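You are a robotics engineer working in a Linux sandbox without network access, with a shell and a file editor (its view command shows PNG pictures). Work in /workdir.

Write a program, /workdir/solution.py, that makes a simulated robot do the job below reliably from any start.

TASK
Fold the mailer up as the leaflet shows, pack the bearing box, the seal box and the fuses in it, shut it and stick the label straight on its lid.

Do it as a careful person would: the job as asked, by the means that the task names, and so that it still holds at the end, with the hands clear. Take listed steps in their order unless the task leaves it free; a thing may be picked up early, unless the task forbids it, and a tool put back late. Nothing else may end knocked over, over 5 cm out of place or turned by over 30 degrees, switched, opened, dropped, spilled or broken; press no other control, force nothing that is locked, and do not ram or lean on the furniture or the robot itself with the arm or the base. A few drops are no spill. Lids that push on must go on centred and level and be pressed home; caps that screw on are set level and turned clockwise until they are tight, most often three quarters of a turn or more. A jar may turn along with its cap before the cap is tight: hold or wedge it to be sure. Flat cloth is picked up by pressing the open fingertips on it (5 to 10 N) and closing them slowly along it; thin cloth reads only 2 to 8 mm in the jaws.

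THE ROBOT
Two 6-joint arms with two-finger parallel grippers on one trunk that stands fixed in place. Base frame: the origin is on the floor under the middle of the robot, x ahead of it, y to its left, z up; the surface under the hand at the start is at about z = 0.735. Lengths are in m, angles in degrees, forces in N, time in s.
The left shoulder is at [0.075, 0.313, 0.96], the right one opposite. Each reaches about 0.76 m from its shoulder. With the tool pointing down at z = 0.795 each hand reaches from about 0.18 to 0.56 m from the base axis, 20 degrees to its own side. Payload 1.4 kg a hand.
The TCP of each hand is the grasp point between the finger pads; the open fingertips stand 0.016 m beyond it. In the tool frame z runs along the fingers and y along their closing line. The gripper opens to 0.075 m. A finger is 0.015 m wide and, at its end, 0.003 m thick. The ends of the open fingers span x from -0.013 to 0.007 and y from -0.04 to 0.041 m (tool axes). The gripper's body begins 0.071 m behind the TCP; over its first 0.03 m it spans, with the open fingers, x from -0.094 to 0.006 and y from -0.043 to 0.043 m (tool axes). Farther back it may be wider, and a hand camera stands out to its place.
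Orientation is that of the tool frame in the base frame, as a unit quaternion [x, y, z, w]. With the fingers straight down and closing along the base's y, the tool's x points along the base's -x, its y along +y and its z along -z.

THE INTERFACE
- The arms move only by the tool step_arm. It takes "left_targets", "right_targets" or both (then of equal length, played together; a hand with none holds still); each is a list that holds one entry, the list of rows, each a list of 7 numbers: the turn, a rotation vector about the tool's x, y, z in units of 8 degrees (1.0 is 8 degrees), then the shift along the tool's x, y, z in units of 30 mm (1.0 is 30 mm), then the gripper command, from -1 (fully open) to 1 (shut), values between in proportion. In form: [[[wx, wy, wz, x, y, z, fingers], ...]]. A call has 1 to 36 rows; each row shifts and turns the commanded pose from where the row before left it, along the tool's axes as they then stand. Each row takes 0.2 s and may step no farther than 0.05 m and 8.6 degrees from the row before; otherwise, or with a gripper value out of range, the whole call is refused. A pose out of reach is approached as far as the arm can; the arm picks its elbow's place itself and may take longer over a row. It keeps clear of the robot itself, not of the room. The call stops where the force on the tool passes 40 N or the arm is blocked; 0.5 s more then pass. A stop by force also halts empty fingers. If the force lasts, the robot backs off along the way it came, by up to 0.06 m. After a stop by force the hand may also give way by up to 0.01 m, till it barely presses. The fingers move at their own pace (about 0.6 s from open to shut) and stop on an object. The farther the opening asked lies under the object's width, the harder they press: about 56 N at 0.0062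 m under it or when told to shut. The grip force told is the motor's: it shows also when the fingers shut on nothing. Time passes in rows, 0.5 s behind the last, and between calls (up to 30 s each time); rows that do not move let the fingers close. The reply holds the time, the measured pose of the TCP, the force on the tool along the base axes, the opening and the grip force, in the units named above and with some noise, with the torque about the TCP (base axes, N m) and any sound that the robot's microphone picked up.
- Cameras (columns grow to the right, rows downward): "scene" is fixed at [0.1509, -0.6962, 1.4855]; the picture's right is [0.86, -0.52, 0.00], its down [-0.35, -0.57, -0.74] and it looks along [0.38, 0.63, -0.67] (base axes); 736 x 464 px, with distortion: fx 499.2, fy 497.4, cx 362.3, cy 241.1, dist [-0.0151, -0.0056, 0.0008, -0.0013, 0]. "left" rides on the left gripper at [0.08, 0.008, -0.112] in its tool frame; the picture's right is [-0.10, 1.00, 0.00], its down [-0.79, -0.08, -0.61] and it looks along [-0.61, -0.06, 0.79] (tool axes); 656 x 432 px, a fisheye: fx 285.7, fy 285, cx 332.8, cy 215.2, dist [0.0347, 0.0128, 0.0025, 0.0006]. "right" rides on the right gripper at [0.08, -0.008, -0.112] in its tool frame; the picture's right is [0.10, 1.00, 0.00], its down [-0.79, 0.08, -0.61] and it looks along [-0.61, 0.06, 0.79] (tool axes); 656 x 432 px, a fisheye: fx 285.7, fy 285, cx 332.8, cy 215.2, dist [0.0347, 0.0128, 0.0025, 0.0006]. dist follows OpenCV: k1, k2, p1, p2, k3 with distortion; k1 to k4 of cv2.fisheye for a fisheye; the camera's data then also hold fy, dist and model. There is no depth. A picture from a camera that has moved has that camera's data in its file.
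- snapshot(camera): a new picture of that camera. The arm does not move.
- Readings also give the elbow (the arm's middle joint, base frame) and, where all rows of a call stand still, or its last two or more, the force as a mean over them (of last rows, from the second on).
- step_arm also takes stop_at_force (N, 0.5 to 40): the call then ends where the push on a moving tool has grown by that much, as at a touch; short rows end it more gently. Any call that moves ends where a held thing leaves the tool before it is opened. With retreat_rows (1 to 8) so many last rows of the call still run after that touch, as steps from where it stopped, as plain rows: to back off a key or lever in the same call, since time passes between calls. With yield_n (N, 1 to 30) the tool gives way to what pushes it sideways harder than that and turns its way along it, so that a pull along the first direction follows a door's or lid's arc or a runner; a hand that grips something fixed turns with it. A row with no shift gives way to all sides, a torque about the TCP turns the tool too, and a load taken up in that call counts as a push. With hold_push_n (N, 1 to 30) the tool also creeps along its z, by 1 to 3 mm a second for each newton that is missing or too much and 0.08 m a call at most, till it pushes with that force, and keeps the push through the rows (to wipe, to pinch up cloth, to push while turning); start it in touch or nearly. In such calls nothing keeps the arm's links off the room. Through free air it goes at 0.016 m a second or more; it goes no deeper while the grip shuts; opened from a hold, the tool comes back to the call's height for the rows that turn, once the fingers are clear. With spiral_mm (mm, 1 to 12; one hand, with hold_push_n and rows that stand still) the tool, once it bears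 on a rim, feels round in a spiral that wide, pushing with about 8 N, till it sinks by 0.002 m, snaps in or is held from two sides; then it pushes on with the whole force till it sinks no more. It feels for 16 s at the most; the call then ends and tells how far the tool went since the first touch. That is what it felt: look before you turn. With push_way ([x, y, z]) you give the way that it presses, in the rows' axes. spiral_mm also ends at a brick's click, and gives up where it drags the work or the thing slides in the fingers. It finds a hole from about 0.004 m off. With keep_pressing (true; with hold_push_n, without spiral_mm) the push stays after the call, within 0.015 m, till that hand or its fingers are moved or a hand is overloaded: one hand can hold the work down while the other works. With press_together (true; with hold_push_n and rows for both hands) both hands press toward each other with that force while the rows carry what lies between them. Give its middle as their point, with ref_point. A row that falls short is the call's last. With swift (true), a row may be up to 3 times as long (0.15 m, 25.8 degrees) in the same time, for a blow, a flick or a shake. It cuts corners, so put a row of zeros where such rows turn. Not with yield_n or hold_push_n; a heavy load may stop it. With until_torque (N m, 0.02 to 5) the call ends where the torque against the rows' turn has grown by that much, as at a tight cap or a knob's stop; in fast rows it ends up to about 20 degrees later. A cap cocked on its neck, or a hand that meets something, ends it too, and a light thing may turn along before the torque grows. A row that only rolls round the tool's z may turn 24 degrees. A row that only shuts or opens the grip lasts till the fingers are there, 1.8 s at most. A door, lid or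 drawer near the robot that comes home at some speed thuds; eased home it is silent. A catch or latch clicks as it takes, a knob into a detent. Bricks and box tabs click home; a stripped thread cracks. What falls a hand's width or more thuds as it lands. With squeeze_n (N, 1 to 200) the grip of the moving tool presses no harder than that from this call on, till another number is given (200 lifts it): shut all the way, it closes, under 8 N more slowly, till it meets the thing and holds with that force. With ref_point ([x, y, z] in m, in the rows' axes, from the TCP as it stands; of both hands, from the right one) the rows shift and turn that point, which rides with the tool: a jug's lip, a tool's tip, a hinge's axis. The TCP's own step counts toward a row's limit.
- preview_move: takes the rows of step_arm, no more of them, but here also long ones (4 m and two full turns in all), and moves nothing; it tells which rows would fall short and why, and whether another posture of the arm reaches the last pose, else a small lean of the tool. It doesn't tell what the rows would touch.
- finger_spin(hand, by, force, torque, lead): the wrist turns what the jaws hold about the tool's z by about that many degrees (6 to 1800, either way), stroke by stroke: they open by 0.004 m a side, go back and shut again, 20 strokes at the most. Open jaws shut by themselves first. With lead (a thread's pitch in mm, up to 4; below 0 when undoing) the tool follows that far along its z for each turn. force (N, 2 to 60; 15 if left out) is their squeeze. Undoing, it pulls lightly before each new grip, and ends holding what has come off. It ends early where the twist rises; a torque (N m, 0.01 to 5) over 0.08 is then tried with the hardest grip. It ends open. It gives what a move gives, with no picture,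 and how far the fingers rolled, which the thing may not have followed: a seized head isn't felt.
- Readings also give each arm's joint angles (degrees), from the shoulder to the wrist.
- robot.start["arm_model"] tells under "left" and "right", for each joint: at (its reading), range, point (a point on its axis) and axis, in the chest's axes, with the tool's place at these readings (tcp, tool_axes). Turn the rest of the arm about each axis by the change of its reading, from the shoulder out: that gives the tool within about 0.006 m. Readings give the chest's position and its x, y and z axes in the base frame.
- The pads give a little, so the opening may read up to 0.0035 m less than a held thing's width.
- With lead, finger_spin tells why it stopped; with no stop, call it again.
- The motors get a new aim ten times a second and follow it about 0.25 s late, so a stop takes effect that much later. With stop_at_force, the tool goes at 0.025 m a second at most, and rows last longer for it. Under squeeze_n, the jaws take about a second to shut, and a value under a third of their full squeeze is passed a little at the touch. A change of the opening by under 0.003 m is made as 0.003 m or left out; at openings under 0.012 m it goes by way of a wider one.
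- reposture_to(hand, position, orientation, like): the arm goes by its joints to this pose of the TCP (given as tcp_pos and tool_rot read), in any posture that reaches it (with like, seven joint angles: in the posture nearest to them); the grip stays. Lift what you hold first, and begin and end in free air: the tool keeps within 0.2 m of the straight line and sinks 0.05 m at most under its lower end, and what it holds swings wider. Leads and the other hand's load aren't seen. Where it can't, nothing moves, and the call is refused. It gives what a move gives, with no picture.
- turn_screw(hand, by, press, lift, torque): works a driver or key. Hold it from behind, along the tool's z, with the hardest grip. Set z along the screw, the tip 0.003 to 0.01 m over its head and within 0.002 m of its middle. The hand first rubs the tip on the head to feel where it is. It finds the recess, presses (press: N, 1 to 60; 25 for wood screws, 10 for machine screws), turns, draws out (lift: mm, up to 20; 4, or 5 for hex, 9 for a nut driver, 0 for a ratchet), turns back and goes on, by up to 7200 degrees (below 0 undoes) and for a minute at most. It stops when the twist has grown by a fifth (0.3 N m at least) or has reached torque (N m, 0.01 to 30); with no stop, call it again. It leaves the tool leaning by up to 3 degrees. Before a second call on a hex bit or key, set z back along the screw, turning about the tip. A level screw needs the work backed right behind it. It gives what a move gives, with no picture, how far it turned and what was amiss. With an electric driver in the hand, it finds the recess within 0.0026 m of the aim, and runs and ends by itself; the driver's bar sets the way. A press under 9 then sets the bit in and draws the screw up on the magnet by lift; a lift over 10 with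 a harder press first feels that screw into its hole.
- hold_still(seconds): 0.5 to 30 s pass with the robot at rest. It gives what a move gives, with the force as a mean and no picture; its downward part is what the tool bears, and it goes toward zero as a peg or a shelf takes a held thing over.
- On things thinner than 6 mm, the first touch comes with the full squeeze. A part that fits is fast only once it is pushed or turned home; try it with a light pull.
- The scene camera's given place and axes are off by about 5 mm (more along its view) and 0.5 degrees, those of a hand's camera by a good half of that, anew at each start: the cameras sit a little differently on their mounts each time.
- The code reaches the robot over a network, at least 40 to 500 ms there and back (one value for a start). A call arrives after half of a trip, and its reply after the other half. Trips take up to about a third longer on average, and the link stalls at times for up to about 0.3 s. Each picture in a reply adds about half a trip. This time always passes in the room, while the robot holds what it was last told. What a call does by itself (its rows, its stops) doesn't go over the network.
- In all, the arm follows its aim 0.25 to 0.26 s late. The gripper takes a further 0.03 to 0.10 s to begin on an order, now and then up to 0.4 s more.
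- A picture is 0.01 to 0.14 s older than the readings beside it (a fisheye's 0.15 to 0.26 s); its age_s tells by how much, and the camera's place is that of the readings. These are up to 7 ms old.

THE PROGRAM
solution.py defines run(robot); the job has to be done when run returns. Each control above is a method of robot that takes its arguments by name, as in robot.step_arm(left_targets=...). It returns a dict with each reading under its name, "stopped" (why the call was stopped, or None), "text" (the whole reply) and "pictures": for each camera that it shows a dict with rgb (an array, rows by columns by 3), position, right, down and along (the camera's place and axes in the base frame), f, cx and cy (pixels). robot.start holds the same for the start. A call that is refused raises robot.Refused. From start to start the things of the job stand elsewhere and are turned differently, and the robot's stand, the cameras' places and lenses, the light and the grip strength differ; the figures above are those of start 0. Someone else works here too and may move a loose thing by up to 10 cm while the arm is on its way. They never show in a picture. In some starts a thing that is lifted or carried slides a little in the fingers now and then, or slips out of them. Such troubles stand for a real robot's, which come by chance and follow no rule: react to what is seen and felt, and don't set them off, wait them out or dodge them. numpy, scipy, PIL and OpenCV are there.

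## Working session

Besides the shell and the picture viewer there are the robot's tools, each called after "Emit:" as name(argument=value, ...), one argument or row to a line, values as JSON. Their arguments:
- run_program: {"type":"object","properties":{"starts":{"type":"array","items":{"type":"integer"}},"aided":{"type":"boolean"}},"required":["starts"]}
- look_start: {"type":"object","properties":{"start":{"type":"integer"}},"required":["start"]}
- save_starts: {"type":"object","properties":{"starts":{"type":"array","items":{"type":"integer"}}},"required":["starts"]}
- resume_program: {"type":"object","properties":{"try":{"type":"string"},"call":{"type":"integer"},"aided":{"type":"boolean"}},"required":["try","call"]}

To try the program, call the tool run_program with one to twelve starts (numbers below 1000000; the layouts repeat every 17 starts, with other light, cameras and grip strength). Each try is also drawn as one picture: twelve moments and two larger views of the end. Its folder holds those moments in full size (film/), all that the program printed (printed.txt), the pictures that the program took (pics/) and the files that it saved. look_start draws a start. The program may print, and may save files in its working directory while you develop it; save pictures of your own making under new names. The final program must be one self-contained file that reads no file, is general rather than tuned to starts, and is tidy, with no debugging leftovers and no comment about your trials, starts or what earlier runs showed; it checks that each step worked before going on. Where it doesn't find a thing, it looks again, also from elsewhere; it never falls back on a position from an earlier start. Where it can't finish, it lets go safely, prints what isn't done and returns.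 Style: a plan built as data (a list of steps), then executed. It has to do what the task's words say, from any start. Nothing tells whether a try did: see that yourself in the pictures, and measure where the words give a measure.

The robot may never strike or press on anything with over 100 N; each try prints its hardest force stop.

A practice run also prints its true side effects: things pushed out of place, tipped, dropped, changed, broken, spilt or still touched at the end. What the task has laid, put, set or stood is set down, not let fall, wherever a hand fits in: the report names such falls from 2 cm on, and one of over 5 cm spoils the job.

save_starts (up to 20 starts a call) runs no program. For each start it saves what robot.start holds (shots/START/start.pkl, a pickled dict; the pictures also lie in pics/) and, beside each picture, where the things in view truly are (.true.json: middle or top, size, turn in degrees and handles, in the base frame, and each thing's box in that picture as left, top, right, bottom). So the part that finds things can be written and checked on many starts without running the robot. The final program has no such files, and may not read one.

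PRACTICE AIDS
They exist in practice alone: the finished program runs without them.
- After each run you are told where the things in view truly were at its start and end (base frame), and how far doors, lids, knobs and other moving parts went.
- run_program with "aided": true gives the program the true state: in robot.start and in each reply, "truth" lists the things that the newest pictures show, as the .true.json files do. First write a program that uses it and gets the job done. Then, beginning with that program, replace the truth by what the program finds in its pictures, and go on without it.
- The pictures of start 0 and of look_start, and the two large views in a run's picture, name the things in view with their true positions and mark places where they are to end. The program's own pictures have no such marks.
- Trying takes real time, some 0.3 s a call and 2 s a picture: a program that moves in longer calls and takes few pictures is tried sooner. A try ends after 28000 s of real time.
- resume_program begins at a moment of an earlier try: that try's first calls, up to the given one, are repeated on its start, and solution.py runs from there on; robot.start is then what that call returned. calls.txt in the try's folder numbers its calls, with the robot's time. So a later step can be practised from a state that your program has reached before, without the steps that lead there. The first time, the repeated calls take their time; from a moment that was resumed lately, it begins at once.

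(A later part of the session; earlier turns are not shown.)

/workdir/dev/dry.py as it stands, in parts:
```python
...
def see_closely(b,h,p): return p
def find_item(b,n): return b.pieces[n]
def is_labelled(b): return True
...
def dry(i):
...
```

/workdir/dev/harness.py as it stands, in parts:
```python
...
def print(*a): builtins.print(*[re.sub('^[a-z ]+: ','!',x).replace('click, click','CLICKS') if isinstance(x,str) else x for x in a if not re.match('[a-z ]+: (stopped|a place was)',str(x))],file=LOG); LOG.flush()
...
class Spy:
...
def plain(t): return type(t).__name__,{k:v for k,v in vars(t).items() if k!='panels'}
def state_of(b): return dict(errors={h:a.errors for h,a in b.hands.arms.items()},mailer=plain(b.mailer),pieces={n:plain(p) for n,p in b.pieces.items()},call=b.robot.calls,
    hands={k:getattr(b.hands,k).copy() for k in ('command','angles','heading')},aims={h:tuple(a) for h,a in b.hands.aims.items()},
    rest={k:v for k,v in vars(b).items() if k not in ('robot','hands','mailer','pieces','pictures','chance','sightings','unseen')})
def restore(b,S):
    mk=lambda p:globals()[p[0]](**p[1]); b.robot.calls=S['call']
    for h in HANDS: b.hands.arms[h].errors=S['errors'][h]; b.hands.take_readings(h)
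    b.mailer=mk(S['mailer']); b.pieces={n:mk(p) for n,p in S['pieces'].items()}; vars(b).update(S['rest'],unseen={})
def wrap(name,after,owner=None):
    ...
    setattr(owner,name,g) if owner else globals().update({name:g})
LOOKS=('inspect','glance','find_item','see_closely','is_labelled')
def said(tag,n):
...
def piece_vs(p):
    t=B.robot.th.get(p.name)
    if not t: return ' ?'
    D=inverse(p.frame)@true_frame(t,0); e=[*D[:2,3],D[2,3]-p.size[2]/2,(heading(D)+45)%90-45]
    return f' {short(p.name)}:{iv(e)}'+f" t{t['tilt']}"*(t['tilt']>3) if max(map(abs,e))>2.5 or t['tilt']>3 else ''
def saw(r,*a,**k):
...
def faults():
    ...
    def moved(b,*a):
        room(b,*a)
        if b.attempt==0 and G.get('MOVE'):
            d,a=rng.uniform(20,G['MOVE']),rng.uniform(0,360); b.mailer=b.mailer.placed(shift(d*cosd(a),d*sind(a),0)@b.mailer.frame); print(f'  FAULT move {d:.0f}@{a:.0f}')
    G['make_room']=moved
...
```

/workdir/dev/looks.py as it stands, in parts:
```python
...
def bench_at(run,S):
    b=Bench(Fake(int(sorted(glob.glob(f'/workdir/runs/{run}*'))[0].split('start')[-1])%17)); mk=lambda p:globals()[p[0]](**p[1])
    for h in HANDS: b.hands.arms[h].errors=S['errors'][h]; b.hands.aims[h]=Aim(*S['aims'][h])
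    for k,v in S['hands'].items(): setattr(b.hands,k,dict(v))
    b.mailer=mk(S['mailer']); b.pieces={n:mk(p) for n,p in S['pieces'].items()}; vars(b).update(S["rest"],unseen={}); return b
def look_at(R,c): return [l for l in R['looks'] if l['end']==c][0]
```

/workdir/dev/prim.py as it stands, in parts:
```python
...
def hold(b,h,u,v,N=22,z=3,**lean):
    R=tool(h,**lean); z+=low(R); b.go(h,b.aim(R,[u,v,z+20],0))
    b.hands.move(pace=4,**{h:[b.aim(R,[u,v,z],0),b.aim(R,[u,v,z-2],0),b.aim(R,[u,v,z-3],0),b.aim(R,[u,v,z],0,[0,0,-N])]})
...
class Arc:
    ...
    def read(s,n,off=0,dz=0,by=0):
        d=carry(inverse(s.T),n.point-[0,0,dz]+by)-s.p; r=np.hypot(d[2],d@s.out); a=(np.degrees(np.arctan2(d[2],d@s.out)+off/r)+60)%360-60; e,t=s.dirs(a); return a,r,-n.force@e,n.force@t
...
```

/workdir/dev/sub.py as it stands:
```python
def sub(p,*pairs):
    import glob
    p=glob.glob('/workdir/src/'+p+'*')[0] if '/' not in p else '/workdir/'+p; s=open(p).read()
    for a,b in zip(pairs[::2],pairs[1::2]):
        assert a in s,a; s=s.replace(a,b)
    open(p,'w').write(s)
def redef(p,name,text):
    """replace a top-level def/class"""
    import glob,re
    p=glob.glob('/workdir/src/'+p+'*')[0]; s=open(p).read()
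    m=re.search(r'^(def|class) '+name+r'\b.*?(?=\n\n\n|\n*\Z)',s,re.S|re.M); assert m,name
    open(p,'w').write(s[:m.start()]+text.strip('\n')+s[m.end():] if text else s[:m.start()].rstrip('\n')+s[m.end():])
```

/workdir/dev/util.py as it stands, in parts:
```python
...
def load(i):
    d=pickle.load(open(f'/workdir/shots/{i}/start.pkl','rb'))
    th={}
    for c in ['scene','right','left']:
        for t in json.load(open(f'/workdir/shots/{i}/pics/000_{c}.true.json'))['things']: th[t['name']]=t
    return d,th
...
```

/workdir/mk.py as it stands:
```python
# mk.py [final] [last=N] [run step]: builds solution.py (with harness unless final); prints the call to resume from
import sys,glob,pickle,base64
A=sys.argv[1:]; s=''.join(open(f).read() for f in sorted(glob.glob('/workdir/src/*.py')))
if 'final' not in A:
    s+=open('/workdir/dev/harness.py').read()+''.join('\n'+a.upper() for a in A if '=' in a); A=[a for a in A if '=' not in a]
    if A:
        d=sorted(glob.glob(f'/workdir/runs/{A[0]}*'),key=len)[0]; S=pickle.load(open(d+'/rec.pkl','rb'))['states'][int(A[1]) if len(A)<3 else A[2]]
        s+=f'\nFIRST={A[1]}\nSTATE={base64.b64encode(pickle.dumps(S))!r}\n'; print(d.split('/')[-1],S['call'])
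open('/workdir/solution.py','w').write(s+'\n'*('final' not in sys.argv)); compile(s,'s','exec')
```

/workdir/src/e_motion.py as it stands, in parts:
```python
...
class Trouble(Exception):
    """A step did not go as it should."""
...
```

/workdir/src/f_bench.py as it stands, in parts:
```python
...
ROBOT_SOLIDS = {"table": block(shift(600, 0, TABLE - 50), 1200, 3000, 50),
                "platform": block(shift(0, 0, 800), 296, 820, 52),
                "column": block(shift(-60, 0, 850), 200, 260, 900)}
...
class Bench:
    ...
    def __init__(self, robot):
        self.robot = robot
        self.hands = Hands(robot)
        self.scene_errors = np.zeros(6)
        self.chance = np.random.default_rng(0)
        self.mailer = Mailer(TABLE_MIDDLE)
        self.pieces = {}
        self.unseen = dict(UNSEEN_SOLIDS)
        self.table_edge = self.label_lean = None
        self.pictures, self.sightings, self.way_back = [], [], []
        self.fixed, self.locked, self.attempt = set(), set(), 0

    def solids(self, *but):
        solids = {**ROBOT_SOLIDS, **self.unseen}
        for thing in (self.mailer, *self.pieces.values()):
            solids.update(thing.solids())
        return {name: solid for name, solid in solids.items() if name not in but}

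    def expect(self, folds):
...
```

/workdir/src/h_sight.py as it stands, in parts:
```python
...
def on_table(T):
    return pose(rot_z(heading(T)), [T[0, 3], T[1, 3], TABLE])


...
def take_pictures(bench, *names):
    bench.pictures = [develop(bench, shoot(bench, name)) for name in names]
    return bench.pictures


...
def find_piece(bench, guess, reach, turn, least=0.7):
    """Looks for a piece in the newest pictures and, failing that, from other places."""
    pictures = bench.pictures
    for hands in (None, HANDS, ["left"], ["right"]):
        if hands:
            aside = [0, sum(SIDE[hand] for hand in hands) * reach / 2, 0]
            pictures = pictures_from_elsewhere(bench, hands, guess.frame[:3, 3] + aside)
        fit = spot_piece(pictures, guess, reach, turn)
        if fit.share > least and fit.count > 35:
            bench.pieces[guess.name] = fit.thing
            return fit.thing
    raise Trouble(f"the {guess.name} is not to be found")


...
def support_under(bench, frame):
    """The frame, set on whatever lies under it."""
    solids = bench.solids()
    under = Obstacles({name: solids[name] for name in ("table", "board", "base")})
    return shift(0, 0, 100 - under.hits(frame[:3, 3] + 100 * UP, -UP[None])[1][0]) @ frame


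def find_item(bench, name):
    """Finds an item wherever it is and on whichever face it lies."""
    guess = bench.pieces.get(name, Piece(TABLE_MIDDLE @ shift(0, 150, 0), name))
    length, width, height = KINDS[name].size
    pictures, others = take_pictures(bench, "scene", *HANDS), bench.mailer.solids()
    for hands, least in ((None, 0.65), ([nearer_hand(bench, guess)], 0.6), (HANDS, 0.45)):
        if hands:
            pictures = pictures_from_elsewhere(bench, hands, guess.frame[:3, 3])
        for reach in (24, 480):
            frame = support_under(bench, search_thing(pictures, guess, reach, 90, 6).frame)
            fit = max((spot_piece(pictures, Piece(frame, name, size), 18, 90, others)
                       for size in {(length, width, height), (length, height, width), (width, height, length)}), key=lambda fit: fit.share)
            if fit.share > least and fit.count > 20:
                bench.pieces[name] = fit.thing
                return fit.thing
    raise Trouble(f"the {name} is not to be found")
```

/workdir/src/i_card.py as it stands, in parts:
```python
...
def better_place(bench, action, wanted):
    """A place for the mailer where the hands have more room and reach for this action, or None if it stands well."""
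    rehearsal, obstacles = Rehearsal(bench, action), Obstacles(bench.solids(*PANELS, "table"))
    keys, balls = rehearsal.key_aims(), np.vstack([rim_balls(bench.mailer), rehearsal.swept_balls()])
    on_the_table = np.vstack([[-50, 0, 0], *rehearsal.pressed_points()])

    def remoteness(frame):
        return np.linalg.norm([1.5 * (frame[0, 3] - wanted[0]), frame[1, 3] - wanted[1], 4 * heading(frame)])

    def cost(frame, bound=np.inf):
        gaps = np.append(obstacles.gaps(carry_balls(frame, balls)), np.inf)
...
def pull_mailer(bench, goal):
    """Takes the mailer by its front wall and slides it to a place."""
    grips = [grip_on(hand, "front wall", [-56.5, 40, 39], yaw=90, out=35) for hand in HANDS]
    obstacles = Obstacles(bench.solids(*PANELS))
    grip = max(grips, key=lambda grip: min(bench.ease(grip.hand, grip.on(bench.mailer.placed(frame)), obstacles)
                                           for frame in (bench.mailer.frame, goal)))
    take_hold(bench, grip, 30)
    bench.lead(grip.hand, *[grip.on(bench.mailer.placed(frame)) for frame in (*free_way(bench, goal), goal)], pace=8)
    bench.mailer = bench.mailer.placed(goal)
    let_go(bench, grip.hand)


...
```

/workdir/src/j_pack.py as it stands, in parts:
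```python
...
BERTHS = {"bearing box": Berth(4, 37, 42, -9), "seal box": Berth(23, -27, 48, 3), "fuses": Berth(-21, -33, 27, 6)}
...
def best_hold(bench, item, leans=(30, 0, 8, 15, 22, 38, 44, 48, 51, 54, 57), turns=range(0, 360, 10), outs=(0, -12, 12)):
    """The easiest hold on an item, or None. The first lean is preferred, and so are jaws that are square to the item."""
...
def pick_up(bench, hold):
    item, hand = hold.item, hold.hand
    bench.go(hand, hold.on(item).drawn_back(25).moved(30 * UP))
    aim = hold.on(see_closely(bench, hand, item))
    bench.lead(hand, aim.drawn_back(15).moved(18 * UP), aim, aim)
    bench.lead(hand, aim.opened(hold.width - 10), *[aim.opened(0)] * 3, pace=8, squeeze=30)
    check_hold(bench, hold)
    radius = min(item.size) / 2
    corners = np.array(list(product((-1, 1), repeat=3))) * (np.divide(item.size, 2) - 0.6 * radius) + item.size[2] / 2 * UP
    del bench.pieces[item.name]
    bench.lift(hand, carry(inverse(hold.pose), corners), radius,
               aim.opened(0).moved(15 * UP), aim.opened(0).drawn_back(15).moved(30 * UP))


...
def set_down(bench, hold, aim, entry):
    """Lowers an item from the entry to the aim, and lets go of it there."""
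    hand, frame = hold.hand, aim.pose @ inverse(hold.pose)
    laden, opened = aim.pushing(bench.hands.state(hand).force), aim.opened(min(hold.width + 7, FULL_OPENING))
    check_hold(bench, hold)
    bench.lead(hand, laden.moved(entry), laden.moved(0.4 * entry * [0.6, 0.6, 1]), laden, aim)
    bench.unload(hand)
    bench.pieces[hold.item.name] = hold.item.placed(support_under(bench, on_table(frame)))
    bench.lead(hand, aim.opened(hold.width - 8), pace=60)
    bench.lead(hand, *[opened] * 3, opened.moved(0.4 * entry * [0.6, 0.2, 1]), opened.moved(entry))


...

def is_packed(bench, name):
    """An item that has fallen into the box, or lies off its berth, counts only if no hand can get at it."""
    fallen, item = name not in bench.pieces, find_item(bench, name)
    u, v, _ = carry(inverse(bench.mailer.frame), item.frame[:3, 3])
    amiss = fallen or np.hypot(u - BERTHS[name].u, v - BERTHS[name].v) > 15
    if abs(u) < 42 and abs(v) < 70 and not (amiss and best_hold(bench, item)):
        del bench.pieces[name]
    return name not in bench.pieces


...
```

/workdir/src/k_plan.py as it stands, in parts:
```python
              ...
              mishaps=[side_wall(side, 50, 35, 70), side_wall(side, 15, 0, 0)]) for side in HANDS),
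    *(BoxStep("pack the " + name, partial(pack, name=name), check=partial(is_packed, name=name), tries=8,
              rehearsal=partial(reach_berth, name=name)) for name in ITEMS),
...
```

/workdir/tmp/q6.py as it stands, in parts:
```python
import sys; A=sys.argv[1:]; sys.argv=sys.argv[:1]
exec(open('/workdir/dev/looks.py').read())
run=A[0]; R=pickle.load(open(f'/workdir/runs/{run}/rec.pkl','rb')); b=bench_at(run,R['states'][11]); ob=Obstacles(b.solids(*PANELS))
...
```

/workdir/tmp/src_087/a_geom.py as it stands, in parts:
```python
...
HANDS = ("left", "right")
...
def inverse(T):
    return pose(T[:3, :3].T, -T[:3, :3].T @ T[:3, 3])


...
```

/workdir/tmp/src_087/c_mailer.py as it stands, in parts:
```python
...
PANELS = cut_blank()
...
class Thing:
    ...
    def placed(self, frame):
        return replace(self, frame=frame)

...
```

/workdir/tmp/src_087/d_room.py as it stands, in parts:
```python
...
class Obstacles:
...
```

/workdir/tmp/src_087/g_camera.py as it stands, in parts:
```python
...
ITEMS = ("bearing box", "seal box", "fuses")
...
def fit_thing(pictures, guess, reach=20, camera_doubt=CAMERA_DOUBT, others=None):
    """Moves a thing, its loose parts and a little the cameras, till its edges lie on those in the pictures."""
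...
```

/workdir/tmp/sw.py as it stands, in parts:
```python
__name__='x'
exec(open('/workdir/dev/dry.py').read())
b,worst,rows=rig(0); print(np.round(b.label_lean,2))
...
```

```bash
cd /workdir && python - <<'E'
import sys,re; sys.path.insert(0,'dev')
from sub import sub,redef
sub('f_','''        self.pieces = {}
''','''        self.pieces, self.contents = {}, {}
''','''        self.fixed, self.locked, self.attempt = set(), set(), 0

    def solids(self, *but):
        solids = {**ROBOT_SOLIDS, **self.unseen}
        for thing in (self.mailer, *self.pieces.values()):
            solids.update(thing.solids())
        return {name: solid for name, solid in solids.items() if name not in but}
''','''        self.fixed, self.locked, self.set_down, self.attempt = set(), set(), set(), 0

    def note(self, item):
        """Notes where an item is. One that lies in the mailer is told in the mailer's frame, since it moves with it."""
        self.forget(item.name)
        frame = inverse(self.mailer.frame) @ item.frame
        if (np.abs(frame[:2, 3]) < PANELS["base"].corners[0]).all():
            self.contents[item.name] = item.placed(frame)
        else:
            self.pieces[item.name] = item

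    def forget(self, name):
        self.pieces.pop(name, None)
        self.contents.pop(name, None)

    def all_pieces(self):
        return self.pieces | {name: item.placed(self.mailer.frame @ item.frame) for name, item in self.contents.items()}

    def solids(self, *but):
        solids = {**ROBOT_SOLIDS, **self.unseen}
        for thing in (self.mailer, *self.all_pieces().values()):
            solids.update(thing.solids())
        return {name: solid for name, solid in solids.items() if name not in but}

    def surroundings(self, *but):
        """What stays in its place when the mailer is moved."""
        return Obstacles(self.solids(*PANELS, *self.contents, *but))
''')
s=open('src/i_card.py').read()
s=s.replace('Obstacles(bench.solids(*PANELS, "table"))','bench.surroundings("table")').replace('Obstacles(bench.solids(*PANELS))','bench.surroundings()')
open('src/i_card.py','w').write(s)
sub('j_','''    del bench.pieces[item.name]
''','''    bench.forget(item.name)
    bench.set_down.discard(item.name)
''','''    bench.pieces[hold.item.name] = hold.item.placed(support_under(bench, on_table(frame)))
''','''    bench.note(hold.item.placed(support_under(bench, on_table(frame))))
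    bench.set_down.add(hold.item.name)
''')
redef('j_','is_packed','''def is_packed(bench, name):
    """An item that has fallen into the box, or lies off its berth, counts only if no hand can get at it."""
    item = find_item(bench, name)
    if name not in bench.contents:
        return False
    off = np.linalg.norm(bench.contents[name].frame[:2, 3] - BERTHS[name][:2])
    return (name in bench.set_down and off < 15) or not best_hold(bench, item)
''')
redef('h_','see_closely','''def hiding(bench, name):
    """The solids that may hide a piece."""
    return {other: solid for other, solid in bench.solids(name).items() if other in (*PANELS, *ITEMS)}


def see_closely(bench, hand, piece):
    guess = replace(piece, doubts=np.array([4.0, 5, 5]))
    fit = fit_thing(take_pictures(bench, hand), guess, 9, others=hiding(bench, piece.name))
    if fit.count < bench.least_share * fit.expected - 2:
        raise Trouble(f"a close look does not show the {piece.name} in place")
    return fit.thing
''')
sub('h_','guess = bench.pieces.get(name,','guess = bench.all_pieces().get(name,','''take_pictures(bench, "scene", *HANDS), bench.mailer.solids()''','''take_pictures(bench, "scene", *HANDS), hiding(bench, name)''',
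'''                bench.pieces[name] = fit.thing
                return fit.thing
    raise Trouble(f"the {name} is not to be found")''','''                bench.note(fit.thing)
                return fit.thing
    raise Trouble(f"the {name} cannot be found")''','f"the {guess.name} is not to be found"','f"the {guess.name} cannot be found"')
s=open('dev/harness.py').read()
s=s.replace("'sightings','unseen')","'sightings','unseen','way_back','contents')").replace("call=b.robot.calls,\n","call=b.robot.calls,contents={n:plain(p) for n,p in b.contents.items()},\n").replace("vars(b).update(S['rest'],unseen={})","vars(b).update(S['rest'],unseen={},contents={n:mk(p) for n,p in S.get('contents',{}).items()})")
s=s.replace("""f" t{t['tilt']}"*(t['tilt']>3) if max(map(abs,e))>2.5 or t['tilt']>3 else ''""","""f" t{t['tilt']}"*(3<t['tilt']%90<87) if max(map(abs,e))>5 or 3<t['tilt']%90<87 else ''""")
open('dev/harness.py','w').write(s)
s=open('dev/dry.py').read().replace("return b.pieces[n]","return b.all_pieces()[n]"); open('dev/dry.py','w').write(s)
s=open('dev/looks.py').read().replace('vars(b).update(S["rest"],unseen={})','vars(b).update(S["rest"],unseen={},contents={n:mk(p) for n,p in S.get("contents",{}).items()})'); open('dev/looks.py','w').write(s)
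E
awk '/^-11/,/^#11/' runs/088_start31/log.txt | cut -c1-90 | head -32; python mk.py 086_start31 11 drop=2 last=13
```

```text
-11
    [294] l132,296,67 d0,-2,2 F0,0,-1 w75.1 go
    [297] l146,296,16 d-1,0,-0 F1,0,-1 w75.1 pick_up
    [298] l149,296,17 d2,0,1 F-1,0,0 w54.7 pick_up
    [299] l131,297,48 d-7,0,-9 F-1,0,3 w54.7 lift
 >>[300] !thud
 >>[300] STOP r7 (left): the held thing left the tool
    [300] l35,173,192 d0,0,-0 F0,0,-0 w29.9 go

    [301] l-27,265,173 d-2,0,-2 F0,0,0 w0.0 go
    [312] l47,199,53 d0,0,-2 F-1,0,2 w67.0 go
    [314] l61,196,6 d-1,0,-1 F0,0,-0 w67.0 pick_up
    [315] l63,196,8 d1,0,1 F0,0,0 w54.7 pick_up
    [316] l44,201,41 d-8,3,-8 F0,0,2 w54.7 lift
    [317] l-40,95,147 d-36,69,61 F1,-1,-2 w0.0 go M4,-22,9
  FAULT drop  bb@-41,163,8,-28 t180

    [318] l-27,266,174 d-2,1,-1 F0,0,0 w0.0 go M4,-22,9
  saw[324] bb:0,1,0,-0 t180
  saw[327] bb:1,0,0,-0 t180
    [328] l-36,176,56 d-1,1,1 F0,0,-0 w75.1 go
  saw[329] bb:4,0,0,-0 t180
    [330] l-41,163,6 d-1,0,-1 F0,0,1 w75.1 pick_up
    [331] l-41,163,5 d-1,1,-2 F0,0,0 w54.7 pick_up
    [332] l-38,174,45 d-2,2,-3 F0,0,1 w54.7 lift
    [334] l-7,29,82 d-3,2,-5 F0,0,1 w54.7 go
    [338] l7,39,13 d-2,1,-1 F0,0,1 w54.7 set_down
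    [339] l7,39,13 d-2,1,-1 F0,0,1 w54.7 set_down
    [340] l-5,29,83 d-1,2,-3 F-1,0,2 w61.5 set_down
    [341] l18,266,174 d0,0,-1 F0,0,0 w26.5 go
  saw[347] bb:0,1,0,-0 t180
#11[347] @397,-73,9  bb@6,40,11,89 t180
086_start31 290
```

Emit:
resume_program(
  try="086_start31",
  call=290,
  aided=true,
)

```text
start 31: the program ran to its end; ended at 1175 s after 235 calls; force stops 0; side effects: pk bearing was dropped, not set down; bearing box was let fall 16 cm into its place; picture: runs/089_start31/film.png
truly, at the start (base frame, m): mailer middle [0.375, -0.108, 0.736], turned -113.0 degrees; bearing box middle [0.534, 0.243, 0.753], turned 80.0 degrees; mailer inside top [0.378, -0.11, 0.738], turned -113.0 degrees; seal box middle [0.454, 0.275, 0.758], turned 69.0 degrees; fuses middle [0.375, 0.306, 0.755], turned 79.0 degrees; label middle [0.36, -0.468, 0.81], turned -83.0 degrees; mailer front wall middle [0.296, -0.075, 0.736], turned to 0.0 degrees (shut 90.0, open 0.0); mailer right front ear middle [0.252, -0.181, 0.736], turned to -0.0 degrees (shut 90.0, open 0.0); mailer right outer wall middle [0.327, -0.221, 0.736], turned to -0.0 degrees (shut 90.0, open 0.0); mailer right wall top middle [0.314, -0.251, 0.736], turned to 0.0 degrees (shut 90.0, open 0.0); mailer right inner wall middle [0.302, -0.28, 0.736], turned to 0.0 degrees (shut 90.0, open 0.0); mailer back wall middle [0.454, -0.142, 0.736], turned to -0.0 degrees (shut 90.0, open 0.0); mailer right back ear middle [0.407, -0.247, 0.736], turned to 0.0 degrees (shut 90.0, open 0.0); mailer left front ear middle [0.342, 0.03, 0.736], turned to -0.0 degrees (shut 90.0, open 0.0); mailer left outer wall middle [0.423, 0.004, 0.736], turned to -0.0 degrees (shut 90.0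, open 0.0); mailer left wall top middle [0.435, 0.034, 0.736], turned to 0.0 degrees (shut 90.0, open 0.0)
truly, at the end (base frame, m): mailer middle [0.392, -0.068, 0.736], turned -88.0 degrees; bearing box middle [0.394, -0.03, 0.747], turned 0.0 degrees; mailer inside top [0.396, -0.068, 0.738], turned -88.0 degrees; seal box middle [0.418, -0.096, 0.752], turned 2.0 degrees; fuses middle [0.373, -0.101, 0.749], turned 91.0 degrees; label middle [0.36, -0.468, 0.81], turned -83.0 degrees; label feeder middle [0.402, -0.463, 0.772], turned -83.0 degrees; mailer left lid wing middle [0.448, 0.037, 0.85], turned to -1.3 degrees (shut 90.0, open 0.0); mailer right lid wing middle [0.453, -0.17, 0.85], turned to 0.0 degrees (shut 90.0, open 0.0); spares board middle [0.455, 0.276, 0.739], turned 76.0 degrees; mailer left wall top middle [0.39, 0.022, 0.795], turned to 81.2 degrees (shut 90.0, open 0.0); mailer right wall top middle [0.394, -0.158, 0.795], turned to 82.4 degrees (shut 90.0, open 0.0); mailer left outer wall middle [0.389, 0.025, 0.766], turned to 89.6 degrees (shut 90.0, open 0.0); mailer right outer wall middle [0.394, -0.162, 0.766], turned to 89.6 degrees (shut 90.0, open 0.0); mailer left inner wall middle [0.39, 0.018, 0.767], turned to 98.0 degrees (shut 90.0, open 0.0); mailer right inner wall middle [0.394, -0.155, 0.767], turned to 96.9 degrees (shut 90.0, open 0.0)
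truly, parts that move: mailer front wall turns from 90 (shut) to 0 (open) degrees: 0 at the start, 0 to 89.4 on the way, 89.4 at the end; mailer right front ear turns from 90 (shut) to 0 (open) degrees: -0 at the start, -0 to 89.5 on the way, 89.5 at the end; mailer right outer wall turns from 90 (shut) to 0 (open) degrees: -0 at the start, -0 to 89.6 on the way, 89.6 at the end; mailer right wall top turns from 90 (shut) to 0 (open) degrees: 0 at the start, 0 to 82.4 on the way, 82.4 at the end; mailer right inner wall turns from 90 (shut) to 0 (open) degrees: 0 at the start, 0 to 96.9 on the way, 96.9 at the end; mailer back wall turns from 90 (shut) to 0 (open) degrees: -0 at the start, -0 to 89.4 on the way, 89.4 at the end; mailer right back ear turns from 90 (shut) to 0 (open) degrees: 0 at the start, 0 to 89.5 on the way, 89.5 at the end; mailer left front ear turns from 90 (shut) to 0 (open) degrees: -0 at the start, -0 to 89.5 on the way, 89.5 at the end
reached all cpu 91
```

```bash
cd /workdir && W=3000 ./lga 089
```

```text
== 089_start31
 FAULT drop bb@-6,245,8,31 t180 >>[316] !thud FAULT drop bb@-9,30,11,89 t180 #11 bb@3,39,11,88 t180 >>[354] !thud FAULT drop sb@172,80,13,-17 t0 >>[371] !thud FAULT drop sb@135,41,13,-33 t0 saw[378] sb:-5,-8,-8,-5 #12 sb@25,-29,16,-90 t0 FAULT drop f@-40,256,10,-5 t0 >>[477] !thud FAULT drop f@-124,138,10,4 t0 #13 f@-20,-32,13,-1 t0 
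```

```bash
cd /workdir && awk '/^-11/,/^#11/' runs/089_start31/log.txt | cut -c1-90 | tail -n +14; cat > dev/track.py <<'E'
import pickle,sys,glob
R=pickle.load(open(sorted(glob.glob(f'/workdir/runs/{sys.argv[1]}*'),key=len)[0]+'/rec.pkl','rb')); last=None
for c,T in R['calls']:
    for t in T:
        if t['name']==sys.argv[2] and int(sys.argv[3])<=c<=int(sys.argv[4]):
            s=([round(1000*x) for x in t['centre']],t['yaw'],t['tilt'])
            if s!=last: print(c,*s,end=' | ')
            last=s
print()
E
python dev/track.py 089 "bearing box" 312 345
```

```text
 >>[316] !thud
    [316] l-3,26,184 d0,0,98 F0,0,-1 w0.0 go
  FAULT drop  bb@-9,30,11,89 t180

    [317] l-16,267,176 d1,2,1 F0,-1,-1 w0.0 go
    [327] l-14,29,62 d3,-1,2 F0,0,-1 w66.6 go
    [329] l-2,29,11 d2,-1,2 F0,0,-0 w66.6 pick_up
    [330] l-3,29,9 d2,-1,-0 F0,0,1 w54.7 pick_up
    [331] l-18,35,44 d-5,4,-8 F0,0,1 w54.7 lift
    [332] l-8,30,83 d-4,3,-7 F0,0,2 w54.7 go
    [336] l9,37,18 d1,-1,-0 F0,0,0 w54.7 set_down
    [337] l9,36,19 d0,-1,1 F0,0,0 w54.7 set_down
    [338] l-3,28,88 d1,2,-3 F-1,0,1 w61.5 set_down
    [339] l-18,266,172 d-1,0,-3 F0,1,3 w27.5 go
#11[345] @394,-68,2  bb@3,39,11,88 t180
312 [377, 177, 744] -57.0 180 | 314 [377, 177, 745] -57.0 180 | 315 [366, 188, 783] -57.0 179 | 316 [382, -39, 747] 1.0 180 | 330 [382, -39, 748] 1.0 180 | 331 [368, -34, 782] 1.0 178 | 332 [377, -39, 821] 0.0 167 | 336 [393, -31, 756] 0.0 167 | 338 [394, -30, 747] 0.0 180 | 
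```

```bash
cd /workdir
python mk.py move=80
```

```text
(no output)
```

Emit:
run_program(
  starts=[41,47],
  aided=true,
)

```text
start 41: the program ran to its end; ended at 1866 s after 825 calls; force stops 0; side effects: none; picture: runs/090_start41/film.png
truly, at the start (base frame, m): mailer middle [0.343, 0.021, 0.736], turned -64.0 degrees; bearing box middle [0.547, 0.353, 0.753], turned 85.0 degrees; mailer inside top [0.347, 0.023, 0.738], turned -64.0 degrees; seal box middle [0.465, 0.378, 0.758], turned 74.0 degrees; fuses middle [0.383, 0.402, 0.755], turned 84.0 degrees; label middle [0.422, -0.311, 0.81], turned -98.0 degrees; mailer front wall middle [0.266, -0.016, 0.736], turned to 0.0 degrees (shut 90.0, open 0.0); mailer left front ear middle [0.217, 0.087, 0.736], turned to -0.0 degrees (shut 90.0, open 0.0); mailer right front ear middle [0.318, -0.119, 0.736], turned to -0.0 degrees (shut 90.0, open 0.0); mailer left outer wall middle [0.289, 0.131, 0.736], turned to -0.0 degrees (shut 90.0, open 0.0); mailer right outer wall middle [0.397, -0.088, 0.736], turned to -0.0 degrees (shut 90.0, open 0.0); mailer back wall middle [0.42, 0.059, 0.736], turned to -0.0 degrees (shut 90.0, open 0.0); mailer left wall top middle [0.275, 0.16, 0.736], turned to 0.0 degrees (shut 90.0, open 0.0); mailer right wall top middle [0.411, -0.118, 0.736], turned to 0.0 degrees (shut 90.0, open 0.0); mailer left back ear middle [0.368, 0.162, 0.736], turned to 0.0 degrees (shut 90.0, open 0.0); mailer right back ear middle [0.469, -0.044, 0.736], turned to 0.0 degrees (shut 90.0, open 0.0)
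truly, at the end (base frame, m): label middle [0.399, -0.043, 0.794], turned -85.0 degrees; label feeder middle [0.465, -0.317, 0.772], turned -98.0 degrees; mailer left wall top middle [0.388, 0.047, 0.795], turned to 83.5 degrees (shut 90.0, open 0.0); mailer left outer wall middle [0.388, 0.051, 0.766], turned to 89.6 degrees (shut 90.0, open 0.0); mailer left inner wall middle [0.389, 0.044, 0.767], turned to 95.8 degrees (shut 90.0, open 0.0); mailer left lid wing middle [0.39, 0.038, 0.771], turned to 94.2 degrees (shut 90.0, open 0.0); mailer right wall top middle [0.405, -0.132, 0.795], turned to 81.8 degrees (shut 90.0, open 0.0); mailer right outer wall middle [0.406, -0.135, 0.766], turned to 89.6 degrees (shut 90.0, open 0.0); mailer right inner wall middle [0.405, -0.128, 0.767], turned to 97.4 degrees (shut 90.0, open 0.0); spares board middle [0.465, 0.378, 0.739], turned 81.0 degrees; mailer lid middle [0.397, -0.042, 0.792], turned to 91.3 degrees (shut 90.0, open 0.0); mailer front wall middle [0.34, -0.048, 0.765], turned to 89.3 degrees (shut 90.0, open 0.0); mailer tuck flap middle [0.343, -0.047, 0.764], turned to 88.3 degrees (shut 90.0, open 0.0); mailer back wall middle [0.452, -0.037, 0.766], turned to 91.1 degrees (shut 90.0, open 0.0); mailer leaflet middle [0.742, 0.002, 0.868], turned -108.0 degrees
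truly, parts that move: mailer front wall turns from 90 (shut) to 0 (open) degrees: 0 at the start, 0 to 157.6 on the way, 89.3 at the end; mailer left front ear turns from 90 (shut) to 0 (open) degrees: -0 at the start, -66.9 to 165.3 on the way, 89.5 at the end; mailer right front ear turns from 90 (shut) to 0 (open) degrees: -0 at the start, -66.9 to 154.8 on the way, 89.5 at the end; mailer left outer wall turns from 90 (shut) to 0 (open) degrees: -0 at the start, -0 to 90.4 on the way, 89.6 at the end; mailer right outer wall turns from 90 (shut) to 0 (open) degrees: -0 at the start, -0 to 90.4 on the way, 89.6 at the end; mailer back wall turns from 90 (shut) to 0 (open) degrees: -0 at the start, -0 to 92.3 on the way, 91.1 at the end; mailer left wall top turns from 90 (shut) to 0 (open) degrees: 0 at the start, 0 to 92.1 on the way, 83.5 at the end; mailer right wall top turns from 90 (shut) to 0 (open) degrees: 0 at the start, 0 to 99 on the way, 81.8 at the end
reached all cpu 140

start 47: the program ran to its end; ended at 1568 s after 726 calls; force stops 0; side effects: none; picture: runs/090_start47/film.png
truly, at the start (base frame, m): mailer middle [0.388, -0.134, 0.736], turned -59.0 degrees; bearing box middle [0.263, 0.358, 0.753], turned -112.0 degrees; mailer inside top [0.391, -0.132, 0.738], turned -59.0 degrees; seal box middle [0.334, 0.309, 0.758], turned -123.0 degrees; fuses middle [0.405, 0.261, 0.755], turned -113.0 degrees; label middle [0.338, -0.472, 0.81], turned -64.0 degrees; mailer left inner wall middle [0.292, 0.027, 0.736], turned to 0.0 degrees (shut 90.0, open 0.0); mailer left wall top middle [0.309, -0.001, 0.736], turned to 0.0 degrees (shut 90.0, open 0.0); mailer left front ear middle [0.257, -0.078, 0.736],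 turned to -0.0 degrees (shut 90.0, open 0.0); mailer left outer wall middle [0.325, -0.029, 0.736], turned to -0.0 degrees (shut 90.0, open 0.0); mailer front wall middle [0.314, -0.177, 0.736], turned to 0.0 degrees (shut 90.0, open 0.0); mailer left back ear middle [0.402, 0.008, 0.736], turned to 0.0 degrees (shut 90.0, open 0.0); mailer back wall middle [0.461, -0.09, 0.736], turned to -0.0 degrees (shut 90.0, open 0.0); spares board middle [0.334, 0.309, 0.739], turned -116.0 degrees; mailer left lid wing middle [0.482, 0.042, 0.736], turned to 0.0 degrees (shut 90.0, open 0.0); mailer right front ear middle [0.374, -0.276, 0.736], turned to -0.0 degrees (shut 90.0, open 0.0)
truly, at the end (base frame, m): label middle [0.406, -0.059, 0.795], turned -82.0 degrees; label feeder middle [0.377, -0.453, 0.772], turned -64.0 degrees; mailer left wall top middle [0.391, 0.032, 0.795], turned to 78.2 degrees (shut 90.0, open 0.0); mailer left outer wall middle [0.391, 0.035, 0.766], turned to 89.6 degrees (shut 90.0, open 0.0); mailer left inner wall middle [0.392, 0.028, 0.767], turned to 100.9 degrees (shut 90.0, open 0.0); mailer left lid wing middle [0.393, 0.022, 0.771], turned to 95.6 degrees (shut 90.0, open 0.0); spares board middle [0.334, 0.31, 0.739], turned -116.0 degrees; mailer right wall top middle [0.417, -0.147, 0.795], turned to 81.7 degrees (shut 90.0, open 0.0); mailer lid middle [0.405, -0.057, 0.792], turned to 91.2 degrees (shut 90.0, open 0.0); mailer right outer wall middle [0.417, -0.15, 0.766], turned to 89.6 degrees (shut 90.0, open 0.0); mailer right inner wall middle [0.416, -0.143, 0.767], turned to 97.5 degrees (shut 90.0, open 0.0); mailer back wall middle [0.46, -0.05, 0.766], turned to 91.2 degrees (shut 90.0, open 0.0); mailer tuck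 flap middle [0.351, -0.065, 0.764], turned to 88.4 degrees (shut 90.0, open 0.0); mailer front wall middle [0.348, -0.066, 0.765], turned to 89.2 degrees (shut 90.0, open 0.0)
truly, parts that move: mailer left inner wall turns from 90 (shut) to 0 (open) degrees: 0 at the start, 0 to 106.1 on the way, 100.9 at the end; mailer left wall top turns from 90 (shut) to 0 (open) degrees: 0 at the start, 0 to 80.4 on the way, 78.2 at the end; mailer left front ear turns from 90 (shut) to 0 (open) degrees: -0 at the start, -68.6 to 167 on the way, 89.5 at the end; mailer left outer wall turns from 90 (shut) to 0 (open) degrees: -0 at the start, -0 to 90.4 on the way, 89.6 at the end; mailer front wall turns from 90 (shut) to 0 (open) degrees: 0 at the start, 0 to 158 on the way, 89.2 at the end; mailer left back ear turns from 90 (shut) to 0 (open) degrees: 0 at the start, 0 to 168.4 on the way, 89.5 at the end; mailer back wall turns from 90 (shut) to 0 (open) degrees: -0 at the start, -0 to 91.6 on the way, 91.2 at the end; mailer left lid wing turns from 90 (shut) to 0 (open) degrees: 0 at the start, -3.5 to 172 on the way, 95.6 at the end
reached all cpu 125
```

```bash
cd /workdir && W=9000 ./lga 090 | sed 's/FAULT move /F/g; s/ gl\[[0-9]*\][^!#]*!the mailer has moved/ ok/g'
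```

```text
== 090_start41
# survey[63] M-14,5,0 dz0,-1 edge 243 F36@178 ok #0 fw=25 F72@105 ok #1 fw=93 lfe=-34 rfe=-34 F22@222 #2 rbe=17 F69@211 ok #3 rbe=83 F29@76 #4 bw=42 lbe=88 F73@206 >>[302] right OOR(row 9: body; 0.006 m and 0.0 degrees) #5 lfe=89 F78@299 ok #6 rfe=80 F40@243 ok #7 row=15 F26@219 ok #8 low=15 F69@193 ok gl[444] row=5(15) insp[472] liw=67(75) gl[480] row=1(11) gl[485] row=1(11) lwt=58(35) liw=30(69) >>[494] !CLICKS #9 low=90 F60@237 ok insp[520] rwt=1(35) riw=1(70) gl[526] row=7(-1) rwt=1(35) riw=1(70) >>[537] !CLICKS insp[545] rbe=90(82) #10 row=90 F77@300 gl[567] M-38,64,1 #11 bb@2,41,11,0 t0 F44@98 gl[598] M6,-45,0 #12 sb@24,-25,16,1 t0 F56@338 gl[629] M-50,20,0 t5 insp[633] M-5,1,-1 t5 saw[648] f:7,0,0,3 #13 f@-19,-28,13,0 t0 F37@82 ok gl[662] M3,-5,-1 #14 rlw=95 F21@95 gl[680] M1,-5,-0 #15 llw=95 F42@163 ok ok #16 tf=51 F47@147 ok #17 l=92 F49@218 ok #18 l=92 gl[782] l=92(101) insp[791] l=91(99) F62@354 gl[800] l=91(99) #19 l@1,-1,58,-1 t2 F55@331 ok insp[825] l=91(99) #20 l=91 l@1,-1,58,-1 t2 
== 090_start47
# survey[63] M0,7,1 dz0,-1 edge 183 F66@229 ok #0 fw=18 F78@189 ok #1 fw=93 lfe=-36 rfe=-36 F79@215 ok #2 rbe=17 F56@341 ok #3 rbe=83 F47@89 ok #4 bw=42 lbe=88 F26@177 ok #5 lfe=90 F40@118 ok #6 rfe=80 F31@134 ok #7 row=15 F72@32 ok #8 low=16 F45@106 ok gl[393] row=4(16) >>[408] !CLICKS #9 low=90 F66@46 ok >>[441] !CLICKS insp[449] rfe=90(81) #10 row=90 F57@243 gl[461] M22,50,0 #11 bb@3,41,11,89 t0 F20@337 gl[492] M-4,-1,0 #12 sb@27,-27,16,89 t0 F68@156 gl[514] M64,-25,-0 insp[518] M1,-4,-0 gl[522] M-1,-4,-0 #13 f@-24,-30,13,0 t0 F57@350 ok #14 rlw=95 F30@151 ok #15 llw=96 F65@304 ok gl[616] M1,-6,-2 #16 tf=51 F35@195 ok #17 l=92 F62@242 ok #18 l=92 F70@161 gl[700] #19 l@1,-2,59,-1 t2 F37@283 ok #20 l=91 l@1,-2,59,-1 t2 
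```

```bash
cd /workdir && cp -r src tmp/src_090
cat > tmp/q7.py <<'E'
# per lock attempt: true (outer, top, inner, front ear, back ear, front wall) after each roll_side call
import pickle,glob,re,sys
for d in sorted(glob.glob('/workdir/runs/08[56]*')+glob.glob('/workdir/runs/09*')):
    R=pickle.load(open(d+'/rec.pkl','rb')); log=open(d+'/log.txt').read(); side,step=sys.argv[1],{'left':9,'right':10}[sys.argv[1]]
    if f'\n-{step}\n' not in log: continue
    part=log.split(f'\n-{step}\n')[1].split(f'\n#{step}')[0]; calls=[int(m) for m in re.findall(r'\[(\d+)\].* roll_side',part)][:7]
    th={}; o=[]
    for c,T in R['calls']:
        for t in T:
            if 'now' in t: th[t['name'][7:]]=t['now']
        if c in calls[1:6]: o.append('%3.0f %3.0f %3.0f'%tuple(th.get(f'{side} {n}',-1) for n in ('outer wall','wall top','inner wall'))+(' fe%.0f be%.0f fw%.0f bw%.0f'%(th[side+' front ear'],th[side+' back ear'],th['front wall'],th['back wall']) if c==calls[2] else ''))
    print(d.split('/')[-1].ljust(12),' |'.join(o))
E
python tmp/q7.py left; python tmp/q7.py right | head -5
```

```text
085_start1    70   6   5 | 90  34  14 fe90 be90 fw92 bw91 | 90  58   9 | 90  59   6 | 90  68  70
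085_start10   68   7   6 | 90  24  16 fe90 be90 fw92 bw92 | 90  39  24 | 90  42  18 | 90  69  49
085_start11   71   6   6 | 90  35  14 fe90 be90 fw88 bw92 | 90  59  10 | 90  62   6 | 90 100  20
085_start12   69   7   6 | 90  33  14 fe90 be91 fw92 bw92 | 90  51   8 | 90  49   6 | 90  69  63
085_start6    69   7   6 | 90  31  15 fe90 be90 fw91 bw92 | 90  51  13 | 90  52   9 | 90  69  55
085_start9    70   7   6 | 90  28  15 fe90 be91 fw87 bw92 | 90  46  13 | 90  45   9 | 87  93  21
086_start19   70   7   6 | 90  30  15 fe90 be90 fw85 bw92 | 90  50  13 | 90  49   9 | 90  69  63
086_start24   70   7   6 | 90  33  15 fe90 be90 fw92 bw92 | 90  52  12 | 90  51   8 | 90  69  49
086_start25   68   7   6 | 90  32  14 fe90 be90 fw89 bw92 | 90  51   9 | 90  48   6 | 89  99  21
086_start30   69   7   6 | 90  37  14 fe90 be90 fw91 bw91 | 90  53   9 | 90  53   6 | 90 100  19
086_start31   68   7   6 | 90  32  14 fe90 be90 fw92 bw92 | 90  50  10 | 90  48   6 | 89  75  42
086_start32   71   7   6 | 90  34  13 fe90 be90 fw92 bw91 | 90  48   9 | 90  46   7 | 89  99  15
090_start41   69   7   6 | 90  31  14 fe90 be90 fw92 bw92 | 90  53  10 | 90  53   6 | 90  69  47
090_start47   70   7   6 | 90  38  15 fe90 be90 fw92 bw92 | 90  54  11 | 90  55   8 | 90  68  52
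085_start1    66  15   6 | 90  41  12 fe90 be90 fw90 bw86 | 88  60  10 | 90  57   7 | 90 100  23
085_start10   61  21   7 | 90  36  12 fe90 be90 fw91 bw90 | 90  52   9 | 90  50   7 | 88  99  21
085_start11   70   7   6 | 90  38  12 fe90 be90 fw88 bw90 | 90  58  10 | 90  57   7 | 90  99  17
085_start12   58  24   7 | 90  38  12 fe90 be90 fw91 bw90 | 90  51   9 | 90  49   7 | 88  99  29
085_start6    64  18   6 | 90  39  12 fe90 be90 fw90 bw90 | 90  55   9 | 90  54   7 | 89  98  26
```

```bash
cd /workdir && cat > tmp/q8.py <<'E'
import pickle,glob,re,sys
for d in sorted(sum((glob.glob('/workdir/runs/'+p+'*') for p in sys.argv[2:]),[])):
    R=pickle.load(open(d+'/rec.pkl','rb')); log=open(d+'/log.txt').read(); side,step=sys.argv[1],{'left':9,'right':10}[sys.argv[1]]
    if f'-{step}\n' not in log: continue
    part=log.split(f'-{step}\n')[1].split(f'\n#{step}')[0]; L=[l for l in part.split('\n') if ' roll_side' in l][:7]; calls=[int(re.search(r'\[(\d+)',l)[1]) for l in L]
    th={}; o=[]
    for c,T in R['calls']:
        for t in T:
            if 'now' in t: th[t['name'][7:]]=t['now']
            if t['name']=='mailer': th['tilt']=t['tilt']
        if c in calls[5:6]: o.append('%3.0f %3.0f'%tuple(th.get(f'{side} {n}',-1) for n in ('wall top','inner wall'))+(' fe%.1f be%.1f fw%.1f bw%.1f t%d'%(th[side+' front ear'],th[side+' back ear'],th['front wall'],th['back wall'],th['tilt'])))
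    g=lambda l:re.search(side[0]+r'(-?\d\S*) d\S* (F\S*)',l).group(1,2)
    print(d.split('/')[-1][1:].replace('start','').ljust(5),*o,*g(L[4]),*g(L[5]))
E
python tmp/q8.py left '08[56]' 090 | sort -k2 -n; python tmp/q8.py right 086 | head -4
```

```text
86_19  99  35 fe89.5 be89.4 fw88.4 bw90.3 t0 -15,-78,72 F1,3,-3 -16,-75,52 F0,-2,-7
86_24   1   0 fe80.4 be78.6 fw91.9 bw91.6 t0 35,-92,29 F0,1,-8 35,-92,28 F-1,1,-6
86_25  99  21 fe89.4 be89.3 fw89.2 bw90.2 t0 -16,-78,73 F0,3,-3 -16,-77,57 F1,-1,-8
86_30  93  21 fe89.2 be89.2 fw90.5 bw90.0 t0 -12,-79,74 F1,5,-5 -11,-81,59 F3,3,-13Traceback (most recent call last):
  File "/workdir/tmp/q8.py", line 13, in <module>
    print(d.split('/')[-1][1:].replace('start','').ljust(5),*o,*g(L[4]),*g(L[5]))
                                                                  ~^^^
IndexError: list index out of range
```

```bash
cd /workdir && sed -i "s/f'-{step}\\\\n'/f'\\\\n-{step}\\\\n'/g; s/log=open(d+'\/log.txt').read()/log='\\\\n'+open(d+'\/log.txt').read()/" tmp/q8.py && cp tmp/q8.py dev/roll.py && python tmp/q8.py left '08[56]' 090 | sort -k2 -n; python tmp/q8.py right 086
```

```text
85_1   68  70 fe90.3 be89.7 fw91.8 bw91.4 t0 -17,77,72 F1,-3,-4 -14,74,55 F1,1,-9
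90_47  68  52 fe89.7 be89.7 fw91.9 bw91.6 t0 -12,76,72 F0,-3,-3 -10,73,60 F3,-2,-14
85_10  69  49 fe89.8 be89.6 fw92.4 bw92.4 t0 -17,75,74 F1,-3,-4 -13,73,61 F3,-2,-14
85_12  69  63 fe90.5 be90.4 fw91.8 bw91.6 t0 -18,76,74 F1,-4,-5 -16,74,57 F2,-1,-12
85_6   69  55 fe90.3 be90.5 fw91.3 bw92.0 t0 -15,78,73 F1,-4,-5 -11,75,59 F2,-1,-12
86_19  69  63 fe90.7 be89.6 fw85.4 bw91.6 t0 -17,77,74 F1,-3,-3 -16,74,56 F2,-1,-13
86_24  69  49 fe89.7 be89.7 fw91.9 bw91.6 t0 -16,76,73 F0,-2,-2 -16,73,61 F3,-1,-12
90_41  69  47 fe89.7 be89.7 fw91.8 bw91.5 t0 -16,76,72 F1,-3,-3 -15,74,61 F3,-2,-14
86_31  75  42 fe90.9 be89.5 fw91.9 bw91.6 t0 -19,75,75 F1,-3,-4 -17,75,61 F3,-3,-15
85_9   93  21 fe90.1 be91.2 fw87.0 bw91.7 t0 -16,76,77 F1,-5,-5 -14,77,60 F3,-3,-15
86_25  99  21 fe89.4 be90.3 fw88.8 bw91.5 t0 -13,76,75 F1,-4,-5 -10,76,58 F2,-2,-14
86_32  99  15 fe89.5 be90.0 fw91.5 bw91.3 t0 -15,77,76 F1,-4,-3 -14,76,59 F2,-2,-12
85_11 100  20 fe90.1 be90.2 fw88.2 bw91.5 t0 -20,75,70 F1,-2,-2 -18,72,57 F2,0,-10
86_30 100  19 fe90.3 be90.0 fw91.4 bw91.0 t0 -19,74,73 F0,-1,-1 -17,71,57 F0,3,-8
86_19  99  35 fe89.5 be89.4 fw88.4 bw90.3 t0 -15,-78,72 F1,3,-3 -16,-75,52 F0,-2,-7
86_24  89  25 fe89.0 be89.4 fw90.7 bw90.1 t0 -10,-76,76 F0,3,-3 -9,-76,60 F3,3,-15
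86_25  99  21 fe89.4 be89.3 fw89.2 bw90.2 t0 -16,-78,73 F0,3,-3 -16,-77,57 F1,-1,-8
86_30  93  21 fe89.2 be89.2 fw90.5 bw90.0 t0 -12,-79,74 F1,5,-5 -11,-81,59 F3,3,-13
86_31  99  20 fe89.4 be89.3 fw91.2 bw90.4 t0 -14,-77,74 F0,2,-2 -13,-79,58 F2,2,-13
86_32  99  29 fe89.6 be89.6 fw90.7 bw90.1 t0 -16,-77,72 F-1,1,-2 -15,-75,54 F0,-3,-7
```

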